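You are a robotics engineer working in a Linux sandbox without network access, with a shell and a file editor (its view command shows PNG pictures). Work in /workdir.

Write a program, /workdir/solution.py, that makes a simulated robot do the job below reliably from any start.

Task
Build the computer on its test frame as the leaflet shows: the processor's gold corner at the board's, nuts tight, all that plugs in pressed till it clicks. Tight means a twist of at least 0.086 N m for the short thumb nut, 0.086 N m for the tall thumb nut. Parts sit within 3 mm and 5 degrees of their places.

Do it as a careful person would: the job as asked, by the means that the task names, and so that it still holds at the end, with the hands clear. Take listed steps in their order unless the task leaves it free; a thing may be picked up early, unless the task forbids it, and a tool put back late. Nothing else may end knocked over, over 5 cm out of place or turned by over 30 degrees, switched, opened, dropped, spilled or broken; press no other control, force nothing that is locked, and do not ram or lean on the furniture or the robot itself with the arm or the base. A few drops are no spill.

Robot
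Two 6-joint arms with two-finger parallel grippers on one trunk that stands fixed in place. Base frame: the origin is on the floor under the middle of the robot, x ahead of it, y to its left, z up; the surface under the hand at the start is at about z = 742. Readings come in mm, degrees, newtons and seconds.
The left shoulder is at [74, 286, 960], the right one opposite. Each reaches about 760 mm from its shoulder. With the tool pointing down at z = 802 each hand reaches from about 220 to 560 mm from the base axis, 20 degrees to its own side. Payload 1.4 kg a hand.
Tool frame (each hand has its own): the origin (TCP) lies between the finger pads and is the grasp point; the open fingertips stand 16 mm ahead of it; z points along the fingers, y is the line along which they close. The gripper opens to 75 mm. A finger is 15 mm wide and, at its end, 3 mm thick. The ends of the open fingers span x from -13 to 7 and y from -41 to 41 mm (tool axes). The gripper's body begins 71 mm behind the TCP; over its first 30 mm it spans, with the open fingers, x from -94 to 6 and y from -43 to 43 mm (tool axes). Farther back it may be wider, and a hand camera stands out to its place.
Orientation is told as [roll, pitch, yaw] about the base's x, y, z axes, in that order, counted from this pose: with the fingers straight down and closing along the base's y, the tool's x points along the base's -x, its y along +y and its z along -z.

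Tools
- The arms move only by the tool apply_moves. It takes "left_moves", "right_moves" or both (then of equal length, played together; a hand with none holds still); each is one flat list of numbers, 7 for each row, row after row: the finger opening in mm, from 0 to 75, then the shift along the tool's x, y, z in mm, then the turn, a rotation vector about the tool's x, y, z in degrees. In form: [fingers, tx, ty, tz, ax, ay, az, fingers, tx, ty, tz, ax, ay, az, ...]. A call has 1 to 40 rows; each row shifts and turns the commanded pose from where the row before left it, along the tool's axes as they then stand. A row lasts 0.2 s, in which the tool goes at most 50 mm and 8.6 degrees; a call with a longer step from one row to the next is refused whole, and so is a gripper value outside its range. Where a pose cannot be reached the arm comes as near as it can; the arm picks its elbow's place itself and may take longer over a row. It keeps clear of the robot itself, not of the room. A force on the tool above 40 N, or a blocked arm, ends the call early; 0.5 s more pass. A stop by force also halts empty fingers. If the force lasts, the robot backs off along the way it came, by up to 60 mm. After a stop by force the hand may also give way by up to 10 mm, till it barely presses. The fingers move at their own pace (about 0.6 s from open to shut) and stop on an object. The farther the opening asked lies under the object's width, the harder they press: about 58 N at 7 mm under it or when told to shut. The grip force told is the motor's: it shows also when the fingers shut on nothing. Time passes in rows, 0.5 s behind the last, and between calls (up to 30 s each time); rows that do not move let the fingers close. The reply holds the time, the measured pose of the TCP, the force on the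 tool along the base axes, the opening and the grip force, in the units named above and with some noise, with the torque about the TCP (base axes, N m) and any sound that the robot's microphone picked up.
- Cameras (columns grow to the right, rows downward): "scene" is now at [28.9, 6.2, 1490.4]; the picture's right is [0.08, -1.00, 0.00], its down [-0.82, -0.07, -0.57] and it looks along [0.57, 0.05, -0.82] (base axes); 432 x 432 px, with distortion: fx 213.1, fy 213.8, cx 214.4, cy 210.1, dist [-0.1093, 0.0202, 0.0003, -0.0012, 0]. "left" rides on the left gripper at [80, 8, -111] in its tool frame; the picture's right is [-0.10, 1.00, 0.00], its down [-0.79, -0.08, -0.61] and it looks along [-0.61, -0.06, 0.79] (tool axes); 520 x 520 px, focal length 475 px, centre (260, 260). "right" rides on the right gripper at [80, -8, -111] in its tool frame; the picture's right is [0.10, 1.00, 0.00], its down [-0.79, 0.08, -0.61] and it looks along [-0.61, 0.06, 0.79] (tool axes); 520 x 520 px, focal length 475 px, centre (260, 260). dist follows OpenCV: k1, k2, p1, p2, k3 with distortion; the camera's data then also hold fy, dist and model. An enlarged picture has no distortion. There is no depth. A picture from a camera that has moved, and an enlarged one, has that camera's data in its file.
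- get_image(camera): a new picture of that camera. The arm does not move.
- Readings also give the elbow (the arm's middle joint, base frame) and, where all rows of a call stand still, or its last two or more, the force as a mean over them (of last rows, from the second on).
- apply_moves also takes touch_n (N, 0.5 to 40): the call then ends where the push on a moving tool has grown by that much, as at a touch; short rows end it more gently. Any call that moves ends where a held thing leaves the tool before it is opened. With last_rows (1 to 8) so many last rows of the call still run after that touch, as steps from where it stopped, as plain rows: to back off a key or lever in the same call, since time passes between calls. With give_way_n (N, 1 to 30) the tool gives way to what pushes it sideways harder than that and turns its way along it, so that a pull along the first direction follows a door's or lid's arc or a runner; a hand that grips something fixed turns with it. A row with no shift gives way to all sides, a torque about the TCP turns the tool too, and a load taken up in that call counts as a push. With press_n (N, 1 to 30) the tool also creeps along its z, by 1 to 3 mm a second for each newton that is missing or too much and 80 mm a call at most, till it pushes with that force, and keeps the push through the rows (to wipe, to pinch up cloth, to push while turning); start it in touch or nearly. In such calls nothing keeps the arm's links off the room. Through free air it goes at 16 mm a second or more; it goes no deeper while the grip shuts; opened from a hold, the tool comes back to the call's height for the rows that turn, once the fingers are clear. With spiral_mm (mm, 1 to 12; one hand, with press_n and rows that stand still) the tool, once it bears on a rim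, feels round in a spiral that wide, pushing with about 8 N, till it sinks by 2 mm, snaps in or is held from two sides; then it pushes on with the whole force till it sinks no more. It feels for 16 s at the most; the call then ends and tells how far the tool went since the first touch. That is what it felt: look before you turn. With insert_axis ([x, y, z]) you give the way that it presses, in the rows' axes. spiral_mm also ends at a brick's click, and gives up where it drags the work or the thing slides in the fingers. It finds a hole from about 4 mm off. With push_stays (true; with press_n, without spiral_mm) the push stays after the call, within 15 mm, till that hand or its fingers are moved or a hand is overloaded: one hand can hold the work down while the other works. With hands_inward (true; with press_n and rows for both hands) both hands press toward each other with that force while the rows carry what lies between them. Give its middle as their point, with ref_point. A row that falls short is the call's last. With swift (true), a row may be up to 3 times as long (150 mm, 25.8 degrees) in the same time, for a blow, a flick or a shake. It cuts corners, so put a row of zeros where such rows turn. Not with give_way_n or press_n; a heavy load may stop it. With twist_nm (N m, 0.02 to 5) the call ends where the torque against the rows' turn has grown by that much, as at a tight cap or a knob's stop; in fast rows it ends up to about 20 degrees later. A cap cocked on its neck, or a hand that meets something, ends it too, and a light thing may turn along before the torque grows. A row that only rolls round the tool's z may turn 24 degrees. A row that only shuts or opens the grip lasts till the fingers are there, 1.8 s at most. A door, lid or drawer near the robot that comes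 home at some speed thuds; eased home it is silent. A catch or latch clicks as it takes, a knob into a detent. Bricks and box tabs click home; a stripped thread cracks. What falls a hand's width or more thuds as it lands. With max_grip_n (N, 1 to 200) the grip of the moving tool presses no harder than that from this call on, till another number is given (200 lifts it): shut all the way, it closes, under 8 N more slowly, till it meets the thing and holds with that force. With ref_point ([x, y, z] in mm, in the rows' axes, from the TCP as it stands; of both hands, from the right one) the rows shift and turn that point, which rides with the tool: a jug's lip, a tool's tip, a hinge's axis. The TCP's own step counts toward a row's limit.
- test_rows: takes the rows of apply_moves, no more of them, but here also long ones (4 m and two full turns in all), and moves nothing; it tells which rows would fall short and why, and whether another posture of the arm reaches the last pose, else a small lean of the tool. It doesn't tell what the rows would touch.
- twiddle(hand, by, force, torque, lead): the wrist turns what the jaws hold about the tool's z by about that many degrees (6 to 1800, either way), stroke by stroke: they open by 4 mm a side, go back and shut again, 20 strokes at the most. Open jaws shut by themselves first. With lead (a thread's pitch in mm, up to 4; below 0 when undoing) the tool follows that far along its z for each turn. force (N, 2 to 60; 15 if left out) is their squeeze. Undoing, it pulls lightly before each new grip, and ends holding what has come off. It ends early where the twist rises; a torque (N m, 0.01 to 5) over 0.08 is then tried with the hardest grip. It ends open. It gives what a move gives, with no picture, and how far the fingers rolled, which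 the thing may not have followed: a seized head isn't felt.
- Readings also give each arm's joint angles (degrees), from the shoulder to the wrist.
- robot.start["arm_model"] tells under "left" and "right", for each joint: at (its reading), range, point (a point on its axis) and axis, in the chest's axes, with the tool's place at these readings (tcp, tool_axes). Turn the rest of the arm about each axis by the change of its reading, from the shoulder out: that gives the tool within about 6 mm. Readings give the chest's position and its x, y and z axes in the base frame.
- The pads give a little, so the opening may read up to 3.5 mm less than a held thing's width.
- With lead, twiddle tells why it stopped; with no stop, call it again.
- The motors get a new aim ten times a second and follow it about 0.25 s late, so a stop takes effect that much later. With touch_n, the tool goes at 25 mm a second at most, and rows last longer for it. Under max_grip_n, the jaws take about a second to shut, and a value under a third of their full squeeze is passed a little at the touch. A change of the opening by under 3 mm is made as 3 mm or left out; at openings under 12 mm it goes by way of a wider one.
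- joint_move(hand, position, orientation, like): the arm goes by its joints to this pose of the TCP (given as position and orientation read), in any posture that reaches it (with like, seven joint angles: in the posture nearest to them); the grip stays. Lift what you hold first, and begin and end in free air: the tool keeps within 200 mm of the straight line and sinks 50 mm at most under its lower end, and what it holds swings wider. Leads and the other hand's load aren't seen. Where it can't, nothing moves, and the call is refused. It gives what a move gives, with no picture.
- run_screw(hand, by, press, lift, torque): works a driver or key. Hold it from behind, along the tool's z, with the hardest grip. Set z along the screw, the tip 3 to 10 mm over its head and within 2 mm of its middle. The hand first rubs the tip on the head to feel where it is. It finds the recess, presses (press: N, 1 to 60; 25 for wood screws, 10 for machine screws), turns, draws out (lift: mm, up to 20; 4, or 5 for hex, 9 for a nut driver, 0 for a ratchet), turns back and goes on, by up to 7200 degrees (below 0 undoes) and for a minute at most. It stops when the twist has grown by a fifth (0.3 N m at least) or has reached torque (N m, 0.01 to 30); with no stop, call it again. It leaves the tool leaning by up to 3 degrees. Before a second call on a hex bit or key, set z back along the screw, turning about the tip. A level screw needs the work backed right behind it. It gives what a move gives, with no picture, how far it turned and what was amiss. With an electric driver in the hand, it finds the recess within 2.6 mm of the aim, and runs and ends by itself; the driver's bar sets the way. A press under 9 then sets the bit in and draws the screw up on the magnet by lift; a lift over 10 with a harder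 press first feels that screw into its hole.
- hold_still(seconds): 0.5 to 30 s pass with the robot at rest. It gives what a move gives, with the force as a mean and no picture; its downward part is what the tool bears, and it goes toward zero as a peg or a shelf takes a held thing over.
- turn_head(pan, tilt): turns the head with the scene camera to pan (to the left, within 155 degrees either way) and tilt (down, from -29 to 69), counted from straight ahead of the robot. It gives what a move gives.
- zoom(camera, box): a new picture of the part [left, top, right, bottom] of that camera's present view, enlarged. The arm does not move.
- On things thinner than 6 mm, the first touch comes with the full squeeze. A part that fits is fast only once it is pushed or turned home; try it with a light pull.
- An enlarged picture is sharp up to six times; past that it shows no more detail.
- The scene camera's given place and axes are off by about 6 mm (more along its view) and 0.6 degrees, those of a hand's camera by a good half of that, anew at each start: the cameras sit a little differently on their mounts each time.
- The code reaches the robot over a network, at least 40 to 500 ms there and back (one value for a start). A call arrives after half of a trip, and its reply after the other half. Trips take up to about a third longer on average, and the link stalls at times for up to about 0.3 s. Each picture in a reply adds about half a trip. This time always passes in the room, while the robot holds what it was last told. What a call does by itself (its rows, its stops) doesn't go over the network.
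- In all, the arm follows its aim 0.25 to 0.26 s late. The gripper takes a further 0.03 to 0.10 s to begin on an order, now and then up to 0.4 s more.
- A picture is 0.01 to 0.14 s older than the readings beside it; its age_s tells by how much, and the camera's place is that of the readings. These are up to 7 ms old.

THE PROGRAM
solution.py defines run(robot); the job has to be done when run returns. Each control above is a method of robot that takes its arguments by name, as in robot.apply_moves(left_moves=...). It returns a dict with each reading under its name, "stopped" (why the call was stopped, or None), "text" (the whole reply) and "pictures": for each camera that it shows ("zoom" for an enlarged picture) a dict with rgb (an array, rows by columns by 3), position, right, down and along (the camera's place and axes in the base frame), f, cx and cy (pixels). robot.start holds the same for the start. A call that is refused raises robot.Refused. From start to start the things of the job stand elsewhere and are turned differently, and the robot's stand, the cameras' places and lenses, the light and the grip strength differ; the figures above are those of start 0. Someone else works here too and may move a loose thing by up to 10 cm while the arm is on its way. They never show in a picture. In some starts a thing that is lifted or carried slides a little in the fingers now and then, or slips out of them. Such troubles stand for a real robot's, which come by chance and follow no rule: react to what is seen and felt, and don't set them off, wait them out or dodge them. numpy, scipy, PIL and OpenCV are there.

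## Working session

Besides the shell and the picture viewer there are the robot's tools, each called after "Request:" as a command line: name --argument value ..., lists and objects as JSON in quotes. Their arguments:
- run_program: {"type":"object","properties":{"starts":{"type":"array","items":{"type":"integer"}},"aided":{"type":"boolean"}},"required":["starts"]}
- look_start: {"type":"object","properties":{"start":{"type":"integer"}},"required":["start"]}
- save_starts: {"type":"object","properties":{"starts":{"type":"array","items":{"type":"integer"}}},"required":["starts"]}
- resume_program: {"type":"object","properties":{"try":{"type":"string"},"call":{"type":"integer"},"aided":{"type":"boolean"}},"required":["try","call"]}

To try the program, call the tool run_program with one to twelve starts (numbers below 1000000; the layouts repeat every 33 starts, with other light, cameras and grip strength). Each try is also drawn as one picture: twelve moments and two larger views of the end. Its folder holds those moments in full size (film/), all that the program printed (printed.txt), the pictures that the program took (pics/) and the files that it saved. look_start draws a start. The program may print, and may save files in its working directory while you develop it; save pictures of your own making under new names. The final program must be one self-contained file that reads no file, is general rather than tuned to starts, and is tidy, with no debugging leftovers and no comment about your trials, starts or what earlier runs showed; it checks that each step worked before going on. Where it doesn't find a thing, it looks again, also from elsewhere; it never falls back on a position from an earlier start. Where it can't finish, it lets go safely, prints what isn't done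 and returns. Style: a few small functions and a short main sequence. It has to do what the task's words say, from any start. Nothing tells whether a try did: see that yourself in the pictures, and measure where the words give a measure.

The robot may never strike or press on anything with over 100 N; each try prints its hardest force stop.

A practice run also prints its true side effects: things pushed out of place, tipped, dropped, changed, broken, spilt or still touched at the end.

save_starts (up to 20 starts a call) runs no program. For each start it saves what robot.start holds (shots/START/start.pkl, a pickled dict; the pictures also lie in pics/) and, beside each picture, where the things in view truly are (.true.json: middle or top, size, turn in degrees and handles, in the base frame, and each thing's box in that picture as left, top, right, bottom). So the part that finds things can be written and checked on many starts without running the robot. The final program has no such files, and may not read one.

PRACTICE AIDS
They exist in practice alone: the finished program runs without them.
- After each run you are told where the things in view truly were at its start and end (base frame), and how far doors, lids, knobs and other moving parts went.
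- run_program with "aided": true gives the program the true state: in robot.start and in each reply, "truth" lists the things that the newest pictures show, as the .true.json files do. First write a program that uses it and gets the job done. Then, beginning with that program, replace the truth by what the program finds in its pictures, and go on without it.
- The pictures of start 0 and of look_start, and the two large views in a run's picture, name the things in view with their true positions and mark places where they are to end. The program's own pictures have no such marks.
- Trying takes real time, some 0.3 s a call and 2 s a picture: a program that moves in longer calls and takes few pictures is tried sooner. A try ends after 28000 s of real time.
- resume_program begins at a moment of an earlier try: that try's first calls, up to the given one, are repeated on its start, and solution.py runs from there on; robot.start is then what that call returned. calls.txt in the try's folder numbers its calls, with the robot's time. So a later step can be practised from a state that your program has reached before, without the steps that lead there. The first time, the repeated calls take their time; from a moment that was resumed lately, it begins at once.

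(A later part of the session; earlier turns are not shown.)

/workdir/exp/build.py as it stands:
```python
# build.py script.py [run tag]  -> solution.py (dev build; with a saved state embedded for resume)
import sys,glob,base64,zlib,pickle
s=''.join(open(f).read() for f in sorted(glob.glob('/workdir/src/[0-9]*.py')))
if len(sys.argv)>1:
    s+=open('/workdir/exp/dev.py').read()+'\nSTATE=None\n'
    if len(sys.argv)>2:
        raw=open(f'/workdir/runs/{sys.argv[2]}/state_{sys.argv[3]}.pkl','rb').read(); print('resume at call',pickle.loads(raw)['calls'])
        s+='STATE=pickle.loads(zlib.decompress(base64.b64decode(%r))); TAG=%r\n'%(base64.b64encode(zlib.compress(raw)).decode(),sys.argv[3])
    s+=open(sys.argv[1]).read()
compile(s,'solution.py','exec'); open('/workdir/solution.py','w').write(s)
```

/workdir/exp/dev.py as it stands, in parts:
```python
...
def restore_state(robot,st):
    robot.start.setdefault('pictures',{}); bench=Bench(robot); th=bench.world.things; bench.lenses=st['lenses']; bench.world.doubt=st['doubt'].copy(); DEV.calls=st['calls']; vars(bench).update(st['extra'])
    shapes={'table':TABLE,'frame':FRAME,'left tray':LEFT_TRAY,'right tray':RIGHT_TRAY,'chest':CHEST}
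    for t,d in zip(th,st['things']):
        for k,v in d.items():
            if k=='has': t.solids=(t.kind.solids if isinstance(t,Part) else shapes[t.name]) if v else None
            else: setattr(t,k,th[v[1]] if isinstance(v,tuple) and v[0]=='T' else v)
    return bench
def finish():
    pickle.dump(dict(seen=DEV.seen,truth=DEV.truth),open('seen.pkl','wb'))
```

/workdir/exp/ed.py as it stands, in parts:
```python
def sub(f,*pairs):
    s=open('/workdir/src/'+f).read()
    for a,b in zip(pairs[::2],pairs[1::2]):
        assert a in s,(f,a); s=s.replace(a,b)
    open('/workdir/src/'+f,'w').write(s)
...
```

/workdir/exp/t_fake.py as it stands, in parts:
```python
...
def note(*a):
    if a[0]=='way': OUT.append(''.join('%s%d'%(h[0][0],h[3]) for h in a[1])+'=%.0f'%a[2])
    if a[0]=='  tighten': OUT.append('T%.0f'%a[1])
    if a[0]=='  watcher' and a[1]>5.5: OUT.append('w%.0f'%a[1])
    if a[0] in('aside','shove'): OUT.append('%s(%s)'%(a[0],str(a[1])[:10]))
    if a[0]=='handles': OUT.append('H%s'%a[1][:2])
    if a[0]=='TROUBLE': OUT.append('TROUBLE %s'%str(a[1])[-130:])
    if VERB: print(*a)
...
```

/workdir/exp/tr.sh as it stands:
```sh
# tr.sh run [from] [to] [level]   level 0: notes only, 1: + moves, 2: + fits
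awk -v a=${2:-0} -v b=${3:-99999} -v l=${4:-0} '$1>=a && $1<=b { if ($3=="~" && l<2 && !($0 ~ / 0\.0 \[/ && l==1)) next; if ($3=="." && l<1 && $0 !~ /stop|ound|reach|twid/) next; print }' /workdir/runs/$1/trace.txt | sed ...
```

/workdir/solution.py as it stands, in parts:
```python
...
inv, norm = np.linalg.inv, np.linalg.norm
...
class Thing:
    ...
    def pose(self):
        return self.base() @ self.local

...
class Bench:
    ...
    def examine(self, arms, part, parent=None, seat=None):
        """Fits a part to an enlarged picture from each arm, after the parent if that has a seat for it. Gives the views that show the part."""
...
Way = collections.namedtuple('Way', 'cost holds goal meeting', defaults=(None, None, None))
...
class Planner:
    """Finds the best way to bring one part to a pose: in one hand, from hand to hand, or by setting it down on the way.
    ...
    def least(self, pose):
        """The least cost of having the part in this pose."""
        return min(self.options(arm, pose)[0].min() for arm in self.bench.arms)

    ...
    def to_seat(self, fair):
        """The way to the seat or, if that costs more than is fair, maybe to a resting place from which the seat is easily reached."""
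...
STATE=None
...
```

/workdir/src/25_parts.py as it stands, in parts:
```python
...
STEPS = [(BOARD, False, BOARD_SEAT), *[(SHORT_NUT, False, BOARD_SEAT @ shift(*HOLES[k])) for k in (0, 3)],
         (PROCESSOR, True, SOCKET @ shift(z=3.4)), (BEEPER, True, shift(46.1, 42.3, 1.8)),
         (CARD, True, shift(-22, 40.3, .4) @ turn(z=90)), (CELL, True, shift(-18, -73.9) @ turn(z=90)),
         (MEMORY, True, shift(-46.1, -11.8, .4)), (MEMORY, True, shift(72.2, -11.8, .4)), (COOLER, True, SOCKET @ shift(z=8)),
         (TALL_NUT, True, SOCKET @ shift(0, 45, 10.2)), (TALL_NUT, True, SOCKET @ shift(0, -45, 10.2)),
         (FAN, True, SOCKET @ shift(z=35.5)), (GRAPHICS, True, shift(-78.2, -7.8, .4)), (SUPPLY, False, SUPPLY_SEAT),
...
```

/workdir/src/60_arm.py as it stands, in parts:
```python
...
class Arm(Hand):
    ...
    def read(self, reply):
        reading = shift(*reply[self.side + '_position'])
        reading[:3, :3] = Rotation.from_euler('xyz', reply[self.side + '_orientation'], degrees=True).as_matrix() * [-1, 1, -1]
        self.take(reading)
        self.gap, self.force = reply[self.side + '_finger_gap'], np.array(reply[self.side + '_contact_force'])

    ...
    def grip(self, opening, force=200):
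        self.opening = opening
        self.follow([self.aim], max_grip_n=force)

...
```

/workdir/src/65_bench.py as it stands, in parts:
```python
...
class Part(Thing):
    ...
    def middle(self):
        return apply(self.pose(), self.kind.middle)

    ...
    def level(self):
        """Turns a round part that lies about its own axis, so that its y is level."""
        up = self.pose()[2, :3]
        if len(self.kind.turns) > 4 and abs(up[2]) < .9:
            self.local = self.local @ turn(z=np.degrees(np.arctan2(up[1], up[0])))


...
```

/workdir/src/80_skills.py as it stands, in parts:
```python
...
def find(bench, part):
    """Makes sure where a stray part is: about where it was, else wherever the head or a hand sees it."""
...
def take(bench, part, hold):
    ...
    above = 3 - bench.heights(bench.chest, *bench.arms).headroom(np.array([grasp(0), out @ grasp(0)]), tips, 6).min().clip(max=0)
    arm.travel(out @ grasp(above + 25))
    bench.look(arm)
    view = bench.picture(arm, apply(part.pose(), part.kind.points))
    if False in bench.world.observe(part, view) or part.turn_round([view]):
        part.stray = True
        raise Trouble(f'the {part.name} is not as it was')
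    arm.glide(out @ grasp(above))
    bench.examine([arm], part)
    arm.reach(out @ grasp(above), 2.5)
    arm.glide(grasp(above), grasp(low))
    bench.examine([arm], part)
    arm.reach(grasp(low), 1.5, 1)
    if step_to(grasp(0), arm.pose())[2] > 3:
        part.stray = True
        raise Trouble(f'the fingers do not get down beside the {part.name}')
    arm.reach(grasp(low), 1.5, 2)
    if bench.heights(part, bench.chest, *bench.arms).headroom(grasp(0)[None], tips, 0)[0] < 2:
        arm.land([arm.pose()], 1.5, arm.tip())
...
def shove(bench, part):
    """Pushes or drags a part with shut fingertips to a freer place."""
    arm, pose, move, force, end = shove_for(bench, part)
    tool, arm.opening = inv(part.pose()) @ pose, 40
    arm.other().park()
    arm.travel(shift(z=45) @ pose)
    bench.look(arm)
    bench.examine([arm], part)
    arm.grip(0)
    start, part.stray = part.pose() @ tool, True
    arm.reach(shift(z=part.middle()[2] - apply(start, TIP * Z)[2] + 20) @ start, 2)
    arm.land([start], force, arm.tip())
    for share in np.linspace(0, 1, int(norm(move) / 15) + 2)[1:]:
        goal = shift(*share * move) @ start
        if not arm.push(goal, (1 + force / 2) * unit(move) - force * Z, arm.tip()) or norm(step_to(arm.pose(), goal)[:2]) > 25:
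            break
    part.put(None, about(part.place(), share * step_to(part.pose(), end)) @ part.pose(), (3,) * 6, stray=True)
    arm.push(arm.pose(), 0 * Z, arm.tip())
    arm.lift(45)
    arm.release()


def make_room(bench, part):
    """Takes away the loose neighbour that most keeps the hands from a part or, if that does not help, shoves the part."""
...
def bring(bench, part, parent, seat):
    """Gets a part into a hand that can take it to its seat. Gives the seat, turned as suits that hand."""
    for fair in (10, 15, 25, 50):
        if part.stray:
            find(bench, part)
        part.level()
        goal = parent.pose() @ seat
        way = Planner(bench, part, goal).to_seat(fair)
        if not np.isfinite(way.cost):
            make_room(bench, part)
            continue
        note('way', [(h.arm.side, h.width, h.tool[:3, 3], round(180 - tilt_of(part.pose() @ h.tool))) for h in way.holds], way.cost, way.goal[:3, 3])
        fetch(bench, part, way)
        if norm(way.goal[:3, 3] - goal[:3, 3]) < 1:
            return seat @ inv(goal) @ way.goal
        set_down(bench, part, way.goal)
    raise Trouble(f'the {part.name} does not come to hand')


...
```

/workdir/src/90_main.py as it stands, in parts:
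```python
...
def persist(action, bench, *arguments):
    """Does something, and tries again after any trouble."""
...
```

```bash
cd /workdir; cat exp/ed.py; cat src/25_parts.py; sed -n 1,140p src/50_world.py
```

```text
def sub(f,*pairs):
    s=open('/workdir/src/'+f).read()
    for a,b in zip(pairs[::2],pairs[1::2]):
        assert a in s,(f,a); s=s.replace(a,b)
    open('/workdir/src/'+f,'w').write(s)
def between(f,a,b,new):
    s=open('/workdir/src/'+f).read(); i=s.index(a); j=s.index(b,i+1) if b else len(s)
    open('/workdir/src/'+f,'w').write(s[:i]+new+s[j:])


class Kind:
    """A kind of part, with its origin under its middle.

    folds: how many turns about its z leave it as it is. pinches: where it can be taken, as (point, closing axis, width).
    rests: the poses in which it can lie on a level top. entry: how far above its seat it first touches.
    clicks: whether it plugs in. twins: the turns after which only its colours tell that it has been turned. weight: in N."""

    def __init__(self, name, solids, folds, pinches, rests, entry, clicks=True, twins=(), weight=0.):
        self.name, self.solids, self.pinches, self.entry = name, solids, pinches, entry
        self.clicks, self.twins, self.weight = clicks, twins, weight
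        self.turns = np.array([turn(z=a) for a in np.arange(folds) * 360 / folds])
        self.points = np.concatenate([solid.points for solid in solids])
        self.dots, self.sole = dots(solids, 6), self.points[self.points[:, 2] < self.points[:, 2].min() + .3]
        corners = self.points[ConvexHull(self.points).vertices]
        self.feet = np.r_[corners[::len(corners) // 24 + 1], self.dots[::len(self.dots) // 30 + 1]]
        self.middle, self.size = (self.points.min(0) + self.points.max(0)) / 2, norm(np.ptp(self.points, axis=0))
        self.ups = np.concatenate([(rest @ self.turns)[:, 2, :3] for rest in [UP, *rests]])
        self.rests = [shift(*-apply(rest, self.middle)[:2], -apply(rest, self.points)[:, 2].min()) @ rest for rest in rests]

    def within(self, points):
        low, high = points.min(0), points.max(0)
        near = [solid for solid in self.solids if (solid.box[0] < high).all() and (solid.box[-1] > low).all()]
        return distance_to(near or self.solids[:1], points) < 0


def nut(name, height, lean, entry, colour):
    solids = rod(0, 0, 10, 0, height - 11, colour) + rod(0, 0, 16, height - 11, height, colour) + rod(0, 0, 4.6, -.1, height + .1, BLACK)
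    pinches = [((0, 0, height - 5), Y, 16)] + [((0, 0, z), Y, 10) for z in (.5, 11, 20) if z < height - 11]
    pinches += [((0, 0, height / 2), Z, height)]
    return Kind(name, solids, 24, pinches, [UP, turn(y=90 - lean), OVER], entry, False)


UP, OVER, FLAT, FLIPPED = turn(), turn(y=180), turn(y=90), turn(y=-90)
BOARD = Kind('main board', BOARD_SHAPE, 1, [((8, 72.4, 22), Y, 24), ((12, -11.7, 3.2), Y, 44.7), ((12, 3.4, 3.2), X, 44.7)],
             [UP], 6.6, False, weight=3.7)
NUTS = SHORT_NUT, TALL_NUT = nut('short thumb nut', 20, 0, 7.1, BRASS), nut('tall thumb nut', 42, 5, 6.4, BLUE)
PROCESSOR = Kind('processor', box(0, 0, 37.6, 37.6, 0, 1, GREEN) + box(0, 0, 36, 36, 1, 4, GREY) + box(7, 7, 10.2, 10.2, 4, 4.1, (115, 115, 118))
                 + plate([(-17, -17), (-17, -2.8), (-2.8, -17)], 4, 4.1, YELLOW),
                 1, [((0, 0, z), axis, 37) for z in (1.6, 2.4) for axis in (X, Y)], [UP, OVER], 2.4, False, [turn(z=a) for a in (90, 180, 270)])
BEEPER = Kind('beeper', rod(0, 0, 12, 0, 15.9, BLACK) + rod(0, 0, 9.35, 15.9, 16.1, (115, 115, 115)), 24,
              [((0, 0, z), Y, 12) for z in (10, 1, -1.5)] + [((0, 0, 8), Z, 16)], [UP, FLAT, OVER], 5.2, twins=[shift(z=16) @ OVER])
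CARD = Kind('wireless card', box(0, 0, 1.7, 22, 0, 7, BRASS) + box(0, 0, 1.7, 22, 7, 30, BLUE) + box(0, 0, 3.3, 18.2, 11.3, 25.6, GREY),
            2, [((0, 0, 21), X, 3.3), ((0, 0, 21), Y, 22)], [FLAT], 6.5)
CELL = Kind('coin cell', placed(shift(z=10) @ turn(y=90), rod(0, 0, 20, -1.6, 1.6, GREY, sides=20)),
            2, [((0, 0, 14), X, 3.2), ((0, 0, 10), Y, 20)], [FLAT], 7.4)
MEMORY = Kind('memory module', box(0, 0, 1.3, 132.6, 0, 6.7, BRASS) + box(0, 0, 6, 132.6, 6.7, 32.9, RED) + box(0, 0, 6, 120.2, 32.9, 36.6, WHITE),
              2, [((0, y, z), X, 6) for y, z in ((0, 19), (0, 27.5), (-45, 27.5), (45, 27.5))] + [((0, y, 18.5), Z, 37) for y in (-40, 40)], [FLAT], 5.6)
COOLER = Kind('finned cooler', box(0, 0, 15.8, 105.7, 0, 2.2, COPPER) + box(0, 0, 58, 58, 3, 27.7, STEEL)
              + sum((rod(0, 45 * s, 5.5, 0, 2.3, DARK) + rod(25 * s, 25 * s, 3, 27.7, 34.5, GREY, sides=8) for s in (-1, 1)), []),
              2, [((*off * np.cross(axis, Z)[:2], 17), axis, 58) for axis in (X, Y) for off in (0, -18, 18)], [UP], 8.5, False)
FAN = Kind('cooler fan', box(0, 0, 60, 60, 0, 15, BLACK) + rod(0, 0, 54, -.05, 15.05, (150, 80, 35), sides=20) + rod(0, 0, 25, 1, 15.1, ORANGE)
           + sum((rod(x, y, 5, -.1, 15.1, SHADE, sides=8) for x in (-25.2, 25.2) for y in (-25.2, 25.2)), []),
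           4, [((0, y, 8), X, 60) for y in (0, -20, 20)], [UP, OVER], 6.8)
GRAPHICS = Kind('graphics card', box(0, 0, 1.8, 130, 8, 69, NAVY) + block(-13.6, -.9, -60, 60, 10, 66.6, DARK)
                + box(0, 0, 1.7, 84, 0, 8, BRASS) + box(-7.35, 0, 4.2, 99, 66.6, 66.7, (100, 180, 235)),
                1, [((-6.35, y, z), X, 14.5) for y in (0, -40, 40) for z in (38, 56)] + [((-6.35, y, 38.5), Z, 60) for y in (-53, 53)]
                + [((-7, y, 38.3), Z, 56.6) for y in (-30, 0, 30)], [FLAT, FLIPPED], 7.5, weight=1.5)
SUPPLY = Kind('power supply', box(0, 0, 40, 149.4, 0, 81, DARK),
              2, [((0, y, z), X, 40) for y in (0, -45, 45) for z in (46, 66)], [UP], 14.3, False, weight=5.8)
DRIVE = Kind('solid state drive', box(0, 0, 6.6, 69.7, 0, 100, BLACK) + box(0, 0, 6.8, 56.5, 40, 54.4, GREY) + box(0, 0, 6.8, 56.5, 54.4, 92.3, TEAL),
             2, [((0, 0, z), X, 7) for z in (86, 65, 50)] + [((0, 0, 60), Y, 70)], [FLAT], 25.4)
AERIAL = Kind('aerial', rod(0, 0, 12, 0, 21, BLACK) + rod(0, 0, 12, 21, 106.5, BLACK, 7.7) + rod(0, 0, 7.7, 106.5, 108, BLACK, 4.5),
              24, [((0, 0, z), Y, 13 - z / 20) for z in (95, 70, 35)], [turn(y=91)], 6.3)
STICK = Kind('boot stick', box(0, 0, 4.5, 12, 0, 13, STEEL) + box(0, 0, 8, 17.3, 13, 50, YELLOW),
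             2, [((0, 0, z), axis, width) for z in (41, 22) for axis, width in ((X, 8), (Y, 17.3))], [FLAT], 12)
POSTS = [(*apply(BOARD_SEAT, (x, y, 0))[:2], 6) for x, y in HOLES] + [(x, 100.1, 6) for x in (-144, 144)]
TEST_FRAME = Kind('test frame', FRAME, 1, [(post, axis, 8.5 + 2 * (post[1] > 100)) for post in POSTS for axis in (X, Y)]
                  + [((78.1, y, 16), X, 14.1) for y in (-50, 60)], [UP], 0, False)

# Where the parts stand on the trays.
LEFT_HOMES = [(BOARD, shift(z=15.7)), (PROCESSOR, shift(55, -230, 8) @ turn(z=90)), (STICK, shift(55, -122) @ turn(z=90)),
              (CARD, shift(-10, -178) @ turn(z=90)), (CELL, shift(-70, -178) @ turn(z=90))]
RIGHT_HOMES = [(MEMORY, shift()), (MEMORY, shift(42)), (GRAPHICS, shift(96.6)), (DRIVE, shift(0, 145)), (DRIVE, shift(45, 145)),
               (AERIAL, shift(105, 160)), (AERIAL, shift(160, 160))]
STRAYS = [SUPPLY, FAN, COOLER, TALL_NUT, TALL_NUT, SHORT_NUT, SHORT_NUT, BEEPER]

# The leaflet's steps: each part, whether it goes on the board or on the frame, and its seat there.
STEPS = [(BOARD, False, BOARD_SEAT), *[(SHORT_NUT, False, BOARD_SEAT @ shift(*HOLES[k])) for k in (0, 3)],
         (PROCESSOR, True, SOCKET @ shift(z=3.4)), (BEEPER, True, shift(46.1, 42.3, 1.8)),
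         (CARD, True, shift(-22, 40.3, .4) @ turn(z=90)), (CELL, True, shift(-18, -73.9) @ turn(z=90)),
         (MEMORY, True, shift(-46.1, -11.8, .4)), (MEMORY, True, shift(72.2, -11.8, .4)), (COOLER, True, SOCKET @ shift(z=8)),
         (TALL_NUT, True, SOCKET @ shift(0, 45, 10.2)), (TALL_NUT, True, SOCKET @ shift(0, -45, 10.2)),
         (FAN, True, SOCKET @ shift(z=35.5)), (GRAPHICS, True, shift(-78.2, -7.8, .4)), (SUPPLY, False, SUPPLY_SEAT),
         (DRIVE, False, shift(78.1, 47.1)), (DRIVE, False, shift(78.1, -37.1)), (STICK, False, shift(102.1, -97.3) @ turn(z=90)),
         (AERIAL, False, shift(-144, 100.1, 12.1)), (AERIAL, False, shift(144, 100.1, 12.1))]


# ---------------------------------------------------------------- what is where: one Kalman filter over things, hands and cameras

def lever(point, pivot):
    """Restates a small motion about a point as one about the pivot."""
    matrix = np.eye(6)
    matrix[:3, 3:] = np.radians(np.cross(np.eye(3), pivot - point)).T
    return matrix


def both(pose):
    return np.kron(np.eye(2), pose[:3, :3])


class Thing:
    """A shape whose pose is known, within some doubt, in the axes of the thing that carries it."""

    def __init__(self, world, name, solids, parent=None, local=None, doubt=(0,) * 6):
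        self.world, self.name, self.solids = world, name, solids
        self.parent, self.local = parent, np.eye(4) if local is None else local
        self.states = world.admit(self, doubt)

    def base(self):
        return self.parent.pose() if self.parent else np.eye(4)

    def pose(self):
        return self.base() @ self.local

    def place(self):
        return self.pose()[:3, 3]

    def levers(self, pivot):
        """How the thing moves about the pivot with each of the filter's states."""
        matrix = self.parent.levers(pivot) if self.parent else np.zeros((6, len(self.world.doubt)))
        matrix[:, self.states] += lever(self.place(), pivot) @ both(self.base())
        return matrix

    def correct(self, change):
        self.local = about(self.local[:3, 3], change[self.states]) @ self.local

    def loosen(self, doubt, axes=None, pivot=None):
        """Adds doubt: mm and degrees along the axes of a pose (the base's if none), about a pivot (the thing's origin)."""
        spread = both(self.base()).T @ (np.eye(6) if pivot is None else lever(pivot, self.place()))
        spread = spread @ both(np.eye(4) if axes is None else axes) * doubt
        self.world.doubt[self.states, self.states] += spread @ spread.T

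    def unsettle(self):
        """Allows for a push or a slip that has moved the thing."""
        if isinstance(self.parent, Hand):
            self.loosen((4.5, .3, 4.5, 1, 12, 1), self.base(), self.parent.place())
        elif self.parent:
            self.parent.unsettle()
        else:
            self.loosen((5, 5, .2, .05, .05, 2))

    def settle(self, parent, local, doubt):
        """Forgets where the thing was and takes it to be at this pose on the parent."""
        self.parent, self.local = parent, local
        self.world.doubt[self.states] = self.world.doubt[:, self.states] = 0
        self.loosen(doubt, self.pose())

    def hand_to(self, parent):
        """From now on the thing, where it is, moves with this parent (None: it stands on the table)."""
        pose, change = self.pose(), np.eye(len(self.world.doubt))
        relative = self.levers(pose[:3, 3]) - (parent.levers(pose[:3, 3]) if parent else 0)
        self.parent = parent
        self.local = inv(self.base()) @ pose
        change[self.states] = both(self.base()).T @ relative
        self.world.doubt = change @ self.world.doubt @ change.T

    def bodies(self):
        return [(self.solids, self.pose())] if self.solids else []

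    def seen_bodies(self):
        return self.bodies()

    def rides_on(self, other):
        return self is other or bool(self.parent) and self.parent.rides_on(other)


class Hand(Thing):
    """A gripper. Its pose is the reading, corrected for errors of the tool, the joints, the stand and for passing play."""

    PLAY = np.array([1.4, 1.4, 1.4, .25, .25, .25])
    DOUBT = np.r_[[2] * 3, [1.5] * 3, [.6, 1, 1, 2.5, 1.5, 2], [4] * 3, [.4] * 3, PLAY]

    def __init__(self, world, side):
        super().__init__(world, side, None, doubt=self.DOUBT)
        self.side, self.shoulder = side, np.array([60, 300 * SIDE[side], 960.])
        self.errors, self.gap, self.joints = np.zeros((4, 6)), 75., None
        self.camera = Thing(world, side, None, self, MOUNT[side], (3, 1.7, 3.7, .3, .3, .3))

    def take(self, reading):
        """Takes in a new reading; the farther the arm has gone, the less of its play is as it was."""
        if self.joints is not None:
            keep = np.exp(-norm(step_to(chain(self.side, self.joints)[0], reading) * [1, 1, 1, 3, 3, 3]) / 250)
            doubt, play = self.world.doubt, slice(self.states.stop - 6, self.states.stop)
            self.errors = self.errors * [[1], [1], [1], [keep]]
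            doubt[play] *= keep
            doubt[:, play] *= keep
            doubt[play, play] += np.diag(self.PLAY ** 2 * (1 - keep ** 2))
        self.joints = joints_for(self.side, reading)
        self.local = self.pose_at(self.joints)

    def pose_at(self, joints):
        tool, offsets, stand, play = self.errors
        pose = about(self.shoulder, stand) @ chain(self.side, joints + offsets)[0] @ about(0 * Z, tool)
        return about(pose[:3, 3], play) @ pose

    def joints_at(self, poses):
        """What the joints will read when the tool truly is at a pose, or at each of many."""
        tool, offsets, stand, play = self.errors
        plain = inv(about(0 * Z, play)) @ poses
        plain[..., :3, 3] = poses[..., :3, 3] - play[:3]
        return joints_for(self.side, inv(about(self.shoulder, stand)) @ plain @ inv(about(0 * Z, tool))) - offsets

    def levers(self, pivot):
        matrix = np.zeros((6, len(self.world.doubt)))
        matrix[:, self.states] = lever(self.place(), pivot) @ np.hstack(
            [both(self.local), jacobian(self.side, self.joints), lever(self.shoulder, self.place()), np.eye(6)])
        return matrix

    def unsettle(self):
        play = slice(self.states.stop - 6, self.states.stop)
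        self.world.doubt[play, play] += np.diag(self.PLAY * 2) ** 2

    def forget(self):
        """Forgets what has been learnt of the errors."""
        self.world.doubt[self.states] = self.world.doubt[:, self.states] = self.errors[:] = 0
        self.world.doubt[self.states, self.states] = np.diag(self.DOUBT ** 2)
        self.local = self.pose_at(self.joints)

    def correct(self, change):
        self.errors = self.errors + change[self.states].reshape(4, 6)
        self.local = self.pose_at(self.joints)

    def bodies(self):
        return gripper(self.local, self.gap)
```

```bash
cd /workdir; sed -n 140,230p src/50_world.py; cat src/70_find.py src/57_room.py
```

```text
    def seen_bodies(self):
        return self.bodies()[:2]


class World:
    FLOOR = np.diag([.15, .15, .15, .05, .05, .05]) ** 2

    def __init__(self):
        self.things, self.doubt = [], np.zeros((0, 0))

    def admit(self, thing, doubt):
        known = len(self.doubt)
        self.doubt = np.pad(self.doubt, (0, len(doubt)))
        self.doubt[known:, known:] = np.diag(np.square(doubt))
        self.things.append(thing)
        return slice(known, len(self.doubt))

    def bodies(self, without=()):
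        return [body for thing in self.things if thing not in without for body in thing.bodies()]

    def spread(self, thing, other, pivot):
        """The levers and the covariance of one thing's motion against another's."""
        levers = thing.levers(pivot) - other.levers(pivot)
        return levers, levers @ self.doubt @ levers.T + self.FLOOR

    def learn(self, levers, spread, motion, information):
        gain = self.doubt @ levers.T @ inv(spread)
        self.doubt = self.doubt - gain @ (spread - inv(information)) @ gain.T
        self.doubt = (self.doubt + self.doubt.T) / 2
        for thing in self.things:
            thing.correct(gain @ motion)

    def impose(self, thing, other, pose, doubt, axes):
        """Learns that a thing is at a pose, as seen from another, within a doubt along and about the axes of a third pose."""
        pivot, step = axes[:3, 3], pose @ inv(thing.pose())
        levers, spread = self.spread(thing, other, pivot)
        weight = both(axes) / np.square(doubt) @ both(axes).T
        information = weight + inv(spread)
        self.learn(levers, spread, np.linalg.solve(information, weight @ np.r_[apply(step, pivot) - pivot, turn_of(step)]), information)

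    def remember(self):
        """Gives a function that undoes all that is learnt from now on."""
        doubt, states = self.doubt.copy(), [dict(vars(thing)) for thing in self.things]

        def undo():
            self.doubt = doubt.copy()
            for thing, state in zip(self.things, states):
                vars(thing).update(state)
        return undo

    def match(self, view, thing, group, least):
        """Fits a group of things that move with one thing to a view, and learns from it if the edges are there. Gives their support."""
        view.pose, bodies = view.camera.pose(), [body for other in group for body in other.seen_bodies()]
        corners = np.concatenate([apply(pose, solid.box) for solids, pose in bodies for solid in solids])
        depth = np.r_[.5 * (corners.mean(0) - view.pose[:3, 3]) / norm(np.ptp(corners, axis=0)), 0, 0, 0]
        levers, spread = self.spread(thing, view.camera, thing.place())
        spread += np.outer(depth, depth)
        motion, information, support = locate(view, bodies, self.bodies(group), thing.place(), spread)
        if len(support) >= 12 and support.mean() > least:
            self.learn(levers, spread, motion, information)
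        return support

    def observe(self, thing, *views, whole=None, least=.24):
        """Learns from some views where a thing is, with all that rides on it or on the whole.

        If its edges are few or a hand holds it, it may have moved: then it is also sought with more doubt, and the best result stands.
        Gives for each view whether it shows the thing, or None if too little of it is in sight."""
        group, start = [other for other in self.things if other.rides_on(whole or thing)], self.remember()
        first = [self.match(view, thing, group, least) for view in views]
        counts = np.array([len(support) for support in first])
        merits = np.array([support.sum() for support in first]) / counts.clip(1)
        held, keep, strict = isinstance(thing.parent, Hand), self.remember(), least + .1
        bar = merits * (1.05 if held else 1.35)
        for order in itertools.permutations(range(len(views))) if held or (merits[counts >= 12] < .42).any() else ():
            start()
            for shaken in [thing] + [view.camera.parent for view in views if view.camera.parent and not view.placed]:
                shaken.unsettle()
            supports = {k: self.match(views[k], thing, group, strict) for k in order}
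            better = np.array([supports[k].sum() / max(len(supports[k]), count, 1) for k, count in enumerate(counts)])
            if (better - bar)[counts >= 12].sum() > 0 and better.max() > strict:
                merits, bar, least, keep = better, better, strict, self.remember()
        keep()
        self.merits = merits
        for view, merit in zip(views, merits):
            view.pose, view.placed = view.camera.pose(), view.placed or merit > least
        return [None if count < 12 else bool(merit > least) for merit, count in zip(merits, counts)]


# ---------------------------------------------------------------- finding the things

def survey(bench):
    """With the arms aside, finds the mat, the trays, the frame and every part whose place is not known."""
    for arm in bench.arms:
        arm.park()
    view = bench.overview()
    if not bench.table.solids:
        bench.table.solids, bench.table.local = TABLE, find_mat(view)
    x, y = bench.table.place()[:2]
    for thing, solids, turns, places in (
            (bench.trays[0], LEFT_TRAY, range(-110, -69, 4), grid(x + 130, x + 450, y - 280, y, 8, 748)),
            (bench.trays[1], RIGHT_TRAY, range(-110, -69, 4), grid(x + 80, x + 380, y - 760, y - 460, 8, 748)),
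            (bench.frame, FRAME, range(0, 360, 6), grid(x + 80, x + 400, y - 580, y - 240, 12, 749.6))):
        if not (thing.solids and any(bench.world.observe(thing, view))):
            place_anew(bench, view, thing, solids, np.array([shift(*p) @ turn(z=a) for p in places for a in turns]))
    bench.table.local = find_mat(view)
    for least, part in itertools.product((.25, .12), bench.parts):
        if not part.solids:
            spot(bench, part, [view], least=least)


def place_anew(bench, view, thing, solids, poses):
    """Searches a view for a tray or the frame, with the parts on it."""
    riders = [part for part in bench.parts if part.rides_on(thing)]
    whole = solids + sum((placed(inv(thing.pose()) @ part.pose(), part.kind.solids) for part in riders), [])
    merit, pose = seek([Evidence(view, bench.world.bodies([thing, *riders]))], Looks(whole), poses, (9, 9, 3, .2, .2, 3), lambda _: [0], tries=3)
    if merit < .05:
        raise Trouble(f'the {thing.name} is not in sight')
    for part in riders:
        part.solids = part.kind.solids
    thing.solids = solids
    thing.settle(None, shift(*view.on_level(view.project(pose[:3, 3])[0], poses[0, 2, 3])) @ turn(z=yaw_of(pose)), (4, 4, .3, .05, .05, 1))
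    bench.world.observe(thing, view)


@functools.cache
def looks_of(kind):
    return Looks(kind.solids, len(kind.turns))


def scatter(kind, places, heights, leans):
    """Poses in which a part may have come to rest at these places, as on a level top or leaning by about one of the leans."""
    random, count = np.random.default_rng(0), len(places)
    lean = random.normal(size=(count, 3)) * random.choice(leans, (count, 1))
    turns = Rotation.from_rotvec(lean, degrees=True) * Rotation.from_rotvec(random.uniform(0, 360, (count, 1)) * Z, degrees=True)
    poses = np.array([UP, *kind.rests, *kind.rests[1:2]])[random.integers(len(kind.rests[1:2] + kind.rests) + 1, size=count)]
    poses[:, :3, :3] = turns.as_matrix() @ poses[:, :3, :3]
    poses[:, :3, 3] = places - poses[:, :3, :3] @ kind.middle
    for half, margin in zip(np.array_split(poses, 2), (-4, 0)):
        half[:, 2, 3] -= heights.headroom(half, kind.feet, margin)
    return poses


def spot(bench, part, views, near=None, within=0, least=.12):
    """Searches the views for a part, on the whole table or near a point. Tells whether it is found."""
    kind, looks, (x, y, _) = part.kind, looks_of(part.kind), bench.table.place()
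    evidence = [Evidence(view, bench.world.bodies([part])) for view in views]
    heights, fixtures = bench.heights(part, bench.chest, *bench.arms), Heights(bench.table.bodies())

    def unlikely(poses):
        sunk, afloat = (sign * heights.headroom(poses, kind.feet, 4 * sign) for sign in (-1, 1))
        level, middles = (poses[:, 2, :3] @ kind.ups.T).max(1), poses[:, :3] @ np.r_[kind.middle, 1]
        beyond = (abs(middles[:, :2] - (x + MAT_DEPTH / 2, y - MAT_WIDTH / 2)) - (MAT_DEPTH / 2, MAT_WIDTH / 2)).max(1)
        return (((np.maximum(sunk, afloat) - 2).clip(0) / 10) ** 2 + .12 * (1 - level.clip(0) ** 12) + (beyond - 14).clip(0) / 40
                + .5 * (middles[:, 2] > TABLE_TOP + 20) * (fixtures.at(middles, 8) > TABLE_TOP + 1)
                + .12 * np.minimum(sum(norm(middles - place, axis=1) < 20 for place in part.missed), 2))

    places = grid(x - 10, x + MAT_DEPTH + 5, y - MAT_WIDTH, y + 18, 2) if near is None else near + grid(-within, within, -within, within, 2)
    places[:, 2] = heights.at(places, -4)
    places = places[places[:, 2] < TABLE_TOP + 30] if near is None else places
    odds = sum(e.suggests(looks, places + min(kind.size / 5, 25) * Z) for e in evidence) ** 2 + 1e-6
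    places = np.random.default_rng(0).choice(places, 30000, p=odds / odds.sum())
    poses = scatter(kind, places, heights, (0, 0, 0, 10) if near is None else (0, 8, 20, 40))
    merit, pose = seek(evidence, looks, poses, (*[kind.size / 25 + 1] * 3, 9, 9, 9), unlikely, [part.pose()] * bool(part.solids))
    if merit > least:
        part.put(views[-1].camera, inv(views[-1].pose) @ pose, (1.5, 1.5, 1.5, 3, 3, 3), stray=True)
        part.hand_to(None)
    return merit > least


# ---------------------------------------------------------------- room to move

FINGER_DOTS = [dots(FINGER_BULK[:2], 4), dots(FINGER_BULK[2:4], 10), dots(FINGER_BULK[4:], 20)]
PALM_DOTS, BODY_DOTS, WRIST_MIDDLE = dots(PALM, 12), dots(PALM + WRIST, 22), np.array([-44, 0, -100])


def opening_for(width):
    return float(np.clip(width + 11, 15, 75))


def hand_dots(gap):
    """Points on the gripper in three groups, from the fingertips back."""
    tips, middle, roots = (np.r_[p + gap / 2 * Y, p * [1, -1, 1] - gap / 2 * Y] for p in FINGER_DOTS)
    return tips, middle, np.r_[roots, BODY_DOTS]


def way_out(points):
    """The shift that brings all of these points out from under the chest."""
    return shift(x=np.max(CHEST_FRONT + 9 - points[points[:, 2] < 795, 0], initial=0))


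def body_at(poses):
    """Points on the gripper's body for each of many tool poses."""
    return BODY_DOTS[::3] @ poses[:, :3, :3].transpose(0, 2, 1) + poses[:, None, :3, 3]


def apart(first, second):
    """For pairs of tool poses, each given with its arm's shoulder, about how near the middles of the two arms come."""
    spines = []
    for shoulder, poses in (first, second):
        points = [poses[..., :3, :] @ (*WRIST_MIDDLE - back * Z, 1) for back in (0, 35, 70, 140)]
        elbow = .6 * shoulder + .4 * points[2] + 190 * Z
        spines.append(np.stack(points + [points[3] + part * (elbow - points[3]) for part in (.25, .5, .75, 1)], -2))
    return norm(spines[0][..., None, :] - spines[1][..., None, :, :], axis=-1).min((-1, -2))


class Heights:
    """The height of everything on the table, as a map; whatever clears it can also be lifted straight up."""

    CORNER, CELL, SHAPE = np.array([0, -800]), 1.25, (680, 1280)

    def __init__(self, bodies):
        self.maps = {0: np.full(self.SHAPE, TABLE_TOP - 30, np.float32)}
        self.chest = np.float32(CHEST_TOP * any(solids is CHEST for solids, _ in bodies))
        for points in sorted((apply(pose, s.points) for solids, pose in bodies for s in solids if s is not CHEST[0]), key=lambda p: p[:, 2].max()):
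            corners = cv2.convexHull(np.int32((points[:, :2] - self.CORNER)[:, ::-1] / self.CELL * 16))
            cv2.fillConvexPoly(self.maps[0], corners, float(points[:, 2].max()), shift=4)

    def at(self, points, margin=0):
        """The greatest height within the margin of each point; with a margin below 0, the least."""
        if margin not in self.maps:
            disc = cv2.getStructuringElement(cv2.MORPH_ELLIPSE, (2 * round(abs(margin) / self.CELL) + 1,) * 2)
            self.maps[margin] = (cv2.dilate if margin > 0 else cv2.erode)(self.maps[0], disc)
        cells = np.clip((points[..., :2] - self.CORNER) / self.CELL + .5, 0, np.array(self.SHAPE) - 1).astype(int)
        chest = (points[..., 0] < CHEST_FRONT + margin) & (points[..., 2] > UNDER_CHEST) & (abs(points[..., 1]) < 440)
        return np.maximum(self.maps[margin][cells[..., 0], cells[..., 1]], chest * self.chest)

    def headroom(self, poses, points, margin):
        """For each pose, how far the points, taken that much wider, are above everything."""
        moved = np.float32(points) @ np.float32(poses[:, :3, :3]).transpose(0, 2, 1) + np.float32(poses[:, None, :3, 3])
        return (moved[..., 2] - self.at(moved, margin)).min(1)

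    def wrist_room(self, arm, poses):
        """For each pose of an arm's tool, how far the motor that stands out from its wrist is above everything."""
        _, places, axes = chain(arm.side, arm.joints_at(poses))
        motors = places[:, 4] + 75 * SIDE[arm.side] * axes[:, 4]
        return motors[:, 2] - 40 - self.at(motors, 40)

    def sight(self, points, eyes):
        """Points on the lines of sight from some points to each of many eyes, and the share of the lines that is blocked."""
        lines = points[:, None] + unit(eyes - points.mean(0))[:, None, None] * np.arange(12, 200, 4)[:, None]
        return lines, (self.at(lines, 2) > lines[..., 2]).any(2).mean(1)

    def squeeze(self, poses, gap):
        """For each pose, a cost for how little room the gripper has there; infinite where it would touch."""
        cost = np.zeros(len(poses))
        for points, least, margins, prices in zip(hand_dots(gap), (-.8, 2, 4), ((1.3, 4), (2.5, 5, 9), (4, 9, 18)), ((1.2,), (1.5, .7), (1.5, .7))):
            free = np.flatnonzero(np.isfinite(cost))
            room = self.headroom(poses[free], points, margins[0])
            cost[free] += np.where(room < least, np.inf, max(least, .4) / room.clip(.4) + (.4 - room).clip(0))
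            free = free[room >= least]
            cost[free] += sum(price * (self.headroom(poses[free], points, margin) < min(least, 0)) for margin, price in zip(margins[1:], prices))
        return cost
```

```bash
cd /workdir; python - <<'E'
exec(open('exp/ed.py').read())
sub('80_skills.py',
"tool, arm.opening = inv(part.pose()) @ pose, 40\n","tool, arm.opening = inv(part.pose()) @ pose, 0\n",
"""    bench.examine([arm], part)
    arm.grip(0)
    start, part.stray""","""    bench.examine([arm], part)
    start, part.stray""",
"""        goal = parent.pose() @ seat
        way = Planner(bench, part, goal).to_seat(fair)
        if not np.isfinite(way.cost):
""","""        goal = parent.pose() @ seat
        planner = Planner(bench, part, goal)
        cramped = fair == 10 and bench.attempt in (2, 4, 6) and planner.least(planner.start) > 5
        way = Way(np.inf) if cramped else planner.to_seat(fair)
        if not np.isfinite(way.cost):
""")
E
grep -n "def release" -A4 src/60_arm.py; python exp/build.py exp/r3.py 034_start35 2; echo 'LAST=4' >> solution.py; python exp/sum.py 034_start35
```

```text
57:    def release(self):
58-        self.load = None
59-        self.grip(self.opening or opening_for(self.gap + 1))
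60-
61-    def line(self, *poses):
resume at call 260
034_start35 start | 0:main@58 l the main board has slipped out@73 r. | 1:sn@125 llr. | 2:sn@260 lr the short thumb nut has slippe@280 l MISS@313 REACH@337 REACH@371 REACH@389 | 3:proc@406 ll. | 4:beep@459 lr...<snap> | 5:wire@521 l.<snap> | 6:coin@550 l....<snap> | 7:memo@602 r.<snap> | 8:memo@633 r.<snap> | 9:finn@663 r. | 10:tn@699 l. | 11:tn@793 l.... | 12:cool@903 r the cooler fan has slipped out@928 rr.<snap> | 13:grap@1007 rl.<snap> | 14:powe@1057 r... | 15:soli@1102 r.<snap> | 16:soli@1132 r.<snap> | 17:boot@1160 l..<snap> | 18:aeri@1193 r.<snap> | 19:aeri@1226 r..<snap> | 20:chec@1261 | 20:end@1266 
```

Request:
resume_program --try "034_start35" --call 260 --aided true

```text
start 35: the program ran to its end; ended at 1144 s after 224 calls; force stops 0; side effects: none; picture: runs/035_start35/film.png
truly, at the start (base frame, mm): test frame middle [429.0, 19.0, 758.0], turned 83.0 degrees; main board middle [428.0, 312.0, 779.0], turned -91.0 degrees; processor middle [197.0, 261.0, 758.0], turned -1.0 degrees; finned cooler middle [207.0, -175.0, 765.0], turned -46.0 degrees; power supply middle [390.0, -354.0, 788.0], turned -90.0 degrees; short thumb nut middle [223.0, 408.0, 756.0], turned -171.0 degrees; tall thumb nut middle [304.0, 390.0, 769.0], turned -91.0 degrees; memory module middle [375.0, -192.0, 766.0], turned -90.0 degrees; solid state drive middle [520.0, -193.0, 798.0], turned -90.0 degrees; aerial middle [535.0, -298.0, 802.0], turned -90.0 degrees; short thumb nut middle [189.0, 316.0, 756.0], turned -89.0 degrees; tall thumb nut middle [305.0, 309.0, 755.0], turned -177.0 degrees; memory module middle [375.0, -234.0, 766.0], turned -90.0 degrees; solid state drive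 middle [520.0, -238.0, 798.0], turned -90.0 degrees; graphics card middle [375.0, -281.0, 782.0], turned -90.0 degrees; cooler fan middle [188.0, -359.0, 754.0], turned -103.0 degrees
truly, at the end (base frame, mm): test frame middle [385.0, 11.0, 758.0], turned 84.0 degrees; main board middle [375.0, -29.0, 779.0], turned 84.0 degrees; processor middle [389.0, -18.0, 769.0], turned 84.0 degrees; finned cooler middle [207.0, -175.0, 765.0], turned -46.0 degrees; power supply middle [393.0, 136.0, 790.0], turned 84.0 degrees; short thumb nut middle [294.0, -95.0, 774.0], turned 39.0 degrees; tall thumb nut middle [304.0, 390.0, 769.0], turned -91.0 degrees; memory module middle [375.0, -192.0, 766.0], turned -90.0 degrees; solid state drive middle [520.0, -192.0, 798.0], turned -90.0 degrees; aerial middle [535.0, -297.0, 802.0], turned -90.0 degrees; tall thumb nut middle [305.0, 306.0, 754.0], turned -101.0 degrees; memory module middle [375.0, -234.0, 766.0], turned -90.0 degrees; solid state drive middle [520.0, -237.0, 798.0], turned -90.0 degrees; aerial middle [535.0, -352.0, 802.0], turned -90.0 degrees; graphics card middle [375.0, -281.0, 782.0], turned -90.0 degrees; cooler fan middle [188.0, -359.0, 754.0], turned -103.0 degrees
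```

```bash
cd /workdir; python exp/sum.py 035_start35; W=200 bash exp/tr.sh 035_start35 260 420 0 | grep -v "stroke\|twin" | head -70
```

```text
035_start35 2:sn@260 lr. | 3:proc@386 ll. | 20:chec@442 r. | 20:end@484 

260 t0 STEP 2 short thumb nut
260 t0 STATE 2
268 t648 way [('left', (10), array([13.2, 7.6, 1.8]), 30), ('right', (16), array([-5.6, -3.2, 28.9]), 111)] 14.21 [465.1 15.8 763.9]
278 t685 grasp off [-0.4 0.6 -1.4 0.2 0.1 0.1]
292 t713 pass off [0.3 -0.5 -0.6 -0.1 0.4 0.8]
298 t730 watcher 1.7 [-225.7 190.2 76.5]
302 t737 off [-2.8 0.4 26.5 0 0 -0.3]
305 t742 off [-1.5 0.2 12.2 0.2 0.3 -0.1]
307 t748 pecked [-0.3 0.2 3.4 0.1 0.3 0.1] [0 0]
309 t748 off [0.7 -0.1 4.2 -0.1 -0.2 0]
314 t755 seated [0.7 -0.1 4.2 -0.2 0.1 -1.1]
314 t755 tighten 3.4 right 30 25 14.0
379 t913  r n3 p[465.8 14 792.1] F[-4.9 -1.9 -0.1] g13.9 stopped in row 3 (right hand): the torque grew by the amount asked; the commanded pose is now the measured one
383 t920  r n3 p[465.9 12.7 794.5] F[-7.3 -3.8 -1.4] g13.9 stopped in row 3 (right hand): the torque grew by the amount asked; the commanded pose is now the measured one
386 t926 STEP 3 processor
386 t926 STATE 3
386 t926 way [('left', (37), array([4.2, 0 , 18.1]), 15)] 9.97 [398 311 748.1]
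396 t953 grasp off [-0.7 -0.5 -0.9 0.1 0.1 -0.2]
412 t984 way [('left', (37), array([0 , 0 , 17.9]), 1)] 2.67 [396.2 -10.3 767.5]
```

```bash
cd /workdir; cat > exp/r5.py <<'E'
TRIES=5
def run(robot):
    try:
        bench=restore_state(robot,STATE); i=int(TAG)
        kind,on_board,seat=STEPS[i]; note('STEP',i,kind.name)
        part=next(p for p in bench.parts if p.kind is kind and not p.fitted)
        find(bench,part); part.level(); bench.attempt=2
        p=Planner(bench,part); note('least',p.least(p.start))
        make_room(bench,part)
        find(bench,part); part.level(); p=Planner(bench,part); note('least',p.least(p.start),part.middle())
        seat=bring(bench,part,bench.frame,seat); note('brought')
        bench.attempt=0; persist(stand_down,bench)
    except Exception:
        print(traceback.format_exc()[-700:])
    finish()
E
python exp/build.py exp/r5.py 034_start35 2
```

```text
resume at call 260
```

Request:
resume_program --try "034_start35" --call 260 --aided true

```text
start 35: the program ran to its end; ended at 764 s after 56 calls; force stops 0; side effects: none; picture: runs/036_start35/film.png
truly, at the start (base frame, mm): test frame middle [429.0, 19.0, 758.0], turned 83.0 degrees; main board middle [428.0, 312.0, 779.0], turned -91.0 degrees; processor middle [197.0, 261.0, 758.0], turned -1.0 degrees; finned cooler middle [207.0, -175.0, 765.0], turned -46.0 degrees; power supply middle [390.0, -354.0, 788.0], turned -90.0 degrees; short thumb nut middle [223.0, 408.0, 756.0], turned -171.0 degrees; tall thumb nut middle [304.0, 390.0, 769.0], turned -91.0 degrees; memory module middle [375.0, -192.0, 766.0], turned -90.0 degrees; solid state drive middle [520.0, -193.0, 798.0], turned -90.0 degrees; aerial middle [535.0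, -298.0, 802.0], turned -90.0 degrees; short thumb nut middle [189.0, 316.0, 756.0], turned -89.0 degrees; tall thumb nut middle [305.0, 309.0, 755.0], turned -177.0 degrees; memory module middle [375.0, -234.0, 766.0], turned -90.0 degrees; solid state drive middle [520.0, -238.0, 798.0], turned -90.0 degrees; graphics card middle [375.0, -281.0, 782.0], turned -90.0 degrees; cooler fan middle [188.0, -359.0, 754.0], turned -103.0 degrees
truly, at the end (base frame, mm): test frame middle [385.0, 11.0, 758.0], turned 84.0 degrees; main board middle [375.0, -29.0, 779.0], turned 84.0 degrees; processor middle [197.0, 261.0, 758.0], turned -1.0 degrees; finned cooler middle [207.0, -175.0, 765.0], turned -46.0 degrees; power supply middle [390.0, -354.0, 788.0], turned -90.0 degrees; memory module middle [375.0, -192.0, 766.0], turned -90.0 degrees; solid state drive middle [520.0, -193.0, 798.0], turned -90.0 degrees; aerial middle [535.0, -298.0, 802.0], turned -90.0 degrees; short thumb nut middle [190.0, 317.0, 755.0], turned -8.0 degrees; memory module middle [375.0, -234.0, 766.0], turned -90.0 degrees; solid state drive middle [520.0, -238.0, 798.0], turned -90.0 degrees; aerial middle [535.0, -353.0, 802.0], turned -90.0 degrees; graphics card middle [375.0, -281.0, 782.0], turned -90.0 degrees; cooler fan middle [188.0, -359.0, 754.0], turned -103.0 degrees; wireless card middle [250.0, 325.0, 763.0], turned -91.0 degrees; boot stick middle [305.0, 260.0, 773.0], turned -91.0 degrees
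Traceback (most recent call last):
  File "solution.py", line 2426, in run
    seat=bring(bench,part,bench.frame,seat); note('brought')
  File "solution.py", line 2064, in bring
    fetch(bench, part, way)
    ~~~~~^^^^^^^^^^^^^^^^^^
  File "solution.py", line 1975, in fetch
    take(bench, part, way.holds[0])
    ~~~~^^^^^^^^^^^^^^^^^^^^^^^^^^^
  File "solution.py", line 1942, in take
    close_on(bench, part, hold)
    ~~~~~~~~^^^^^^^^^^^^^^^^^^^
  File "solution.py", line 1901, in close_on
    raise Trouble(f'the fingers missed the {part.name}')
<run_path>.Trouble: the fingers missed the short thumb nut
```

```bash
cd /workdir; W=220 bash exp/tr.sh 036_start35 260 420 1 | head -90; cat exp/show.py | head -30
```

```text
260 t0 STEP 2 short thumb nut
261 t636  r n40 p[153.3 -517.9 999] F[-2.8 1.6 -1.2] g29.9
262 t638  r n2 p[153.4 -518.1 998.9] F[0.3 0.4 -0.9] g29.9
263 t641  l n14 p[210.4 331.7 820.3] F[-0.4 1.4 0.8] g75.1
266 t648  l n24 p[242.9 257.4 841.9] F[-2.5 0.9 -0.2] g75.1
268 t648 least 7.04
268 t648 shove 3.43 25
269 t662  l n1 p[243.5 257.7 841] F[-0.1 0.5 0.1] g0.0
270 t670  l n35 p[202.7 336 827.6] F[0.1 -1 0.2] g0.0
273 t673  l n3 p[198.4 334.1 790.1] F[-0.6 0.4 2.1] g0.0
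274 t674  l n1 p[202 336 790.7] F[-0.3 -0.5 -5] g0.0
275 t676  l n4 p[202.2 333.4 776.9] F[-0.6 -0.8 4] g0.0
276 t678  l n4 p[234.4 315.9 770.7] F[-2.7 0.8 0.8] g0.0
277 t679  l n4 p[245.1 307.7 770] F[-1.2 0.5 0.8] g0.0
278 t681  l n4 p[255.7 296.7 770.3] F[-1 0.9 0.6] g0.0
279 t683  l n4 p[255.6 296.8 769.5] F[-0.8 0.6 1] g0.0
280 t684  l n4 p[255.1 295.1 812.6] F[0.1 0.3 -1.7] g0.0
281 t686  l n1 p[255.6 295.1 812.7] F[-0.3 0.7 -0.3] g15.0
282 t691  l n21 p[235.7 310 816.4] F[1.2 -1.2 1.8] g74.5
285 t699  l n27 p[251.5 326.1 807.6] F[-1.2 0.1 2.3] g74.5
287 t699 least 5.17 [198.9 323.6 755.4]
287 t699 shove 2.9 25
288 t712  l n1 p[251.2 325.5 805.5] F[1.3 0.3 0.1] g0.0
289 t716  l n11 p[203.8 325.1 824.4] F[1.2 1.1 -0.3] g0.0
292 t719  l n3 p[199.6 326.4 792] F[-1.9 -0.5 1.6] g0.0
293 t720  l n1 p[200.1 324.7 790.3] F[-2.1 0 0.9] g0.0
294 t721  l n1 p[203.1 325.4 790.4] F[-0.5 0.2 -5.1] g0.0
295 t722  l n4 p[202.5 323 776.8] F[-0.4 0.7 3.7] g0.0
296 t724  l n4 p[239.6 307.6 769.8] F[-2.1 0.8 1.5] g0.0
297 t726  l n4 p[240.7 307 769.7] F[-1.1 0.7 0.7] g0.0
298 t728  l n4 p[242 305.6 811.2] F[0 0.9 -1] g0.0
299 t729  l n1 p[242.4 305.6 812.2] F[0.4 1 -1.5] g15.0
300 t732  l n9 p[224.5 339.9 813] F[2.4 -0.8 2.7] g74.5
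303 t740  l n28 p[225.4 251.3 859.6] F[1.1 1 0.2] g74.5
305 t740 way [('left', (10), array([13.3, 7.7, 0.5]), 30), ('right', (16), array([0 , 0 , 29.3]), 90)] 13.84 [465.2 15.8 764]
306 t747  l n1 p[226 252 859.8] F[-0.1 0.1 -0.7] g20.4
307 t754  l n31 p[223.7 315.2 802.3] F[-3 1.1 2] g20.4
310 t757  l n2 p[213.8 314.8 783.3] F[1.1 1.8 2.2] g20.4
312 t759  l n3 p[204.6 315.4 768.2] F[0.7 0.4 1.8] g20.4
314 t761  l n1 p[207 314.4 768.4] F[-0.4 0.6 -1.4] g20.4
315 t763  l n4 p[211.6 313.1 767.1] F[0.9 -0.1 -0.6] g20.4
315 t763 grasp off [5 -1.3 -1.9 -0.5 -1 0.1]
316 t764  l n1 p[211.2 311.6 769.5] F[-3 -0.4 2.7] g0.0
# show.py run cols size call[n] ...   (n = no marks)
exec(open('/workdir/exp/v.py').read())
run,cols,size=sys.argv[1],int(sys.argv[2]),int(sys.argv[3])
if os.path.exists('/tmp/m.png'): os.remove('/tmp/m.png')
def one(c):
    r=run
    if ':' in c: r,c=c.split(':')
    return shot(r,int(c.rstrip('n')),size=size,marks=not c.endswith('n'))
sheet([one(c) for c in sys.argv[4:]],cols)
```

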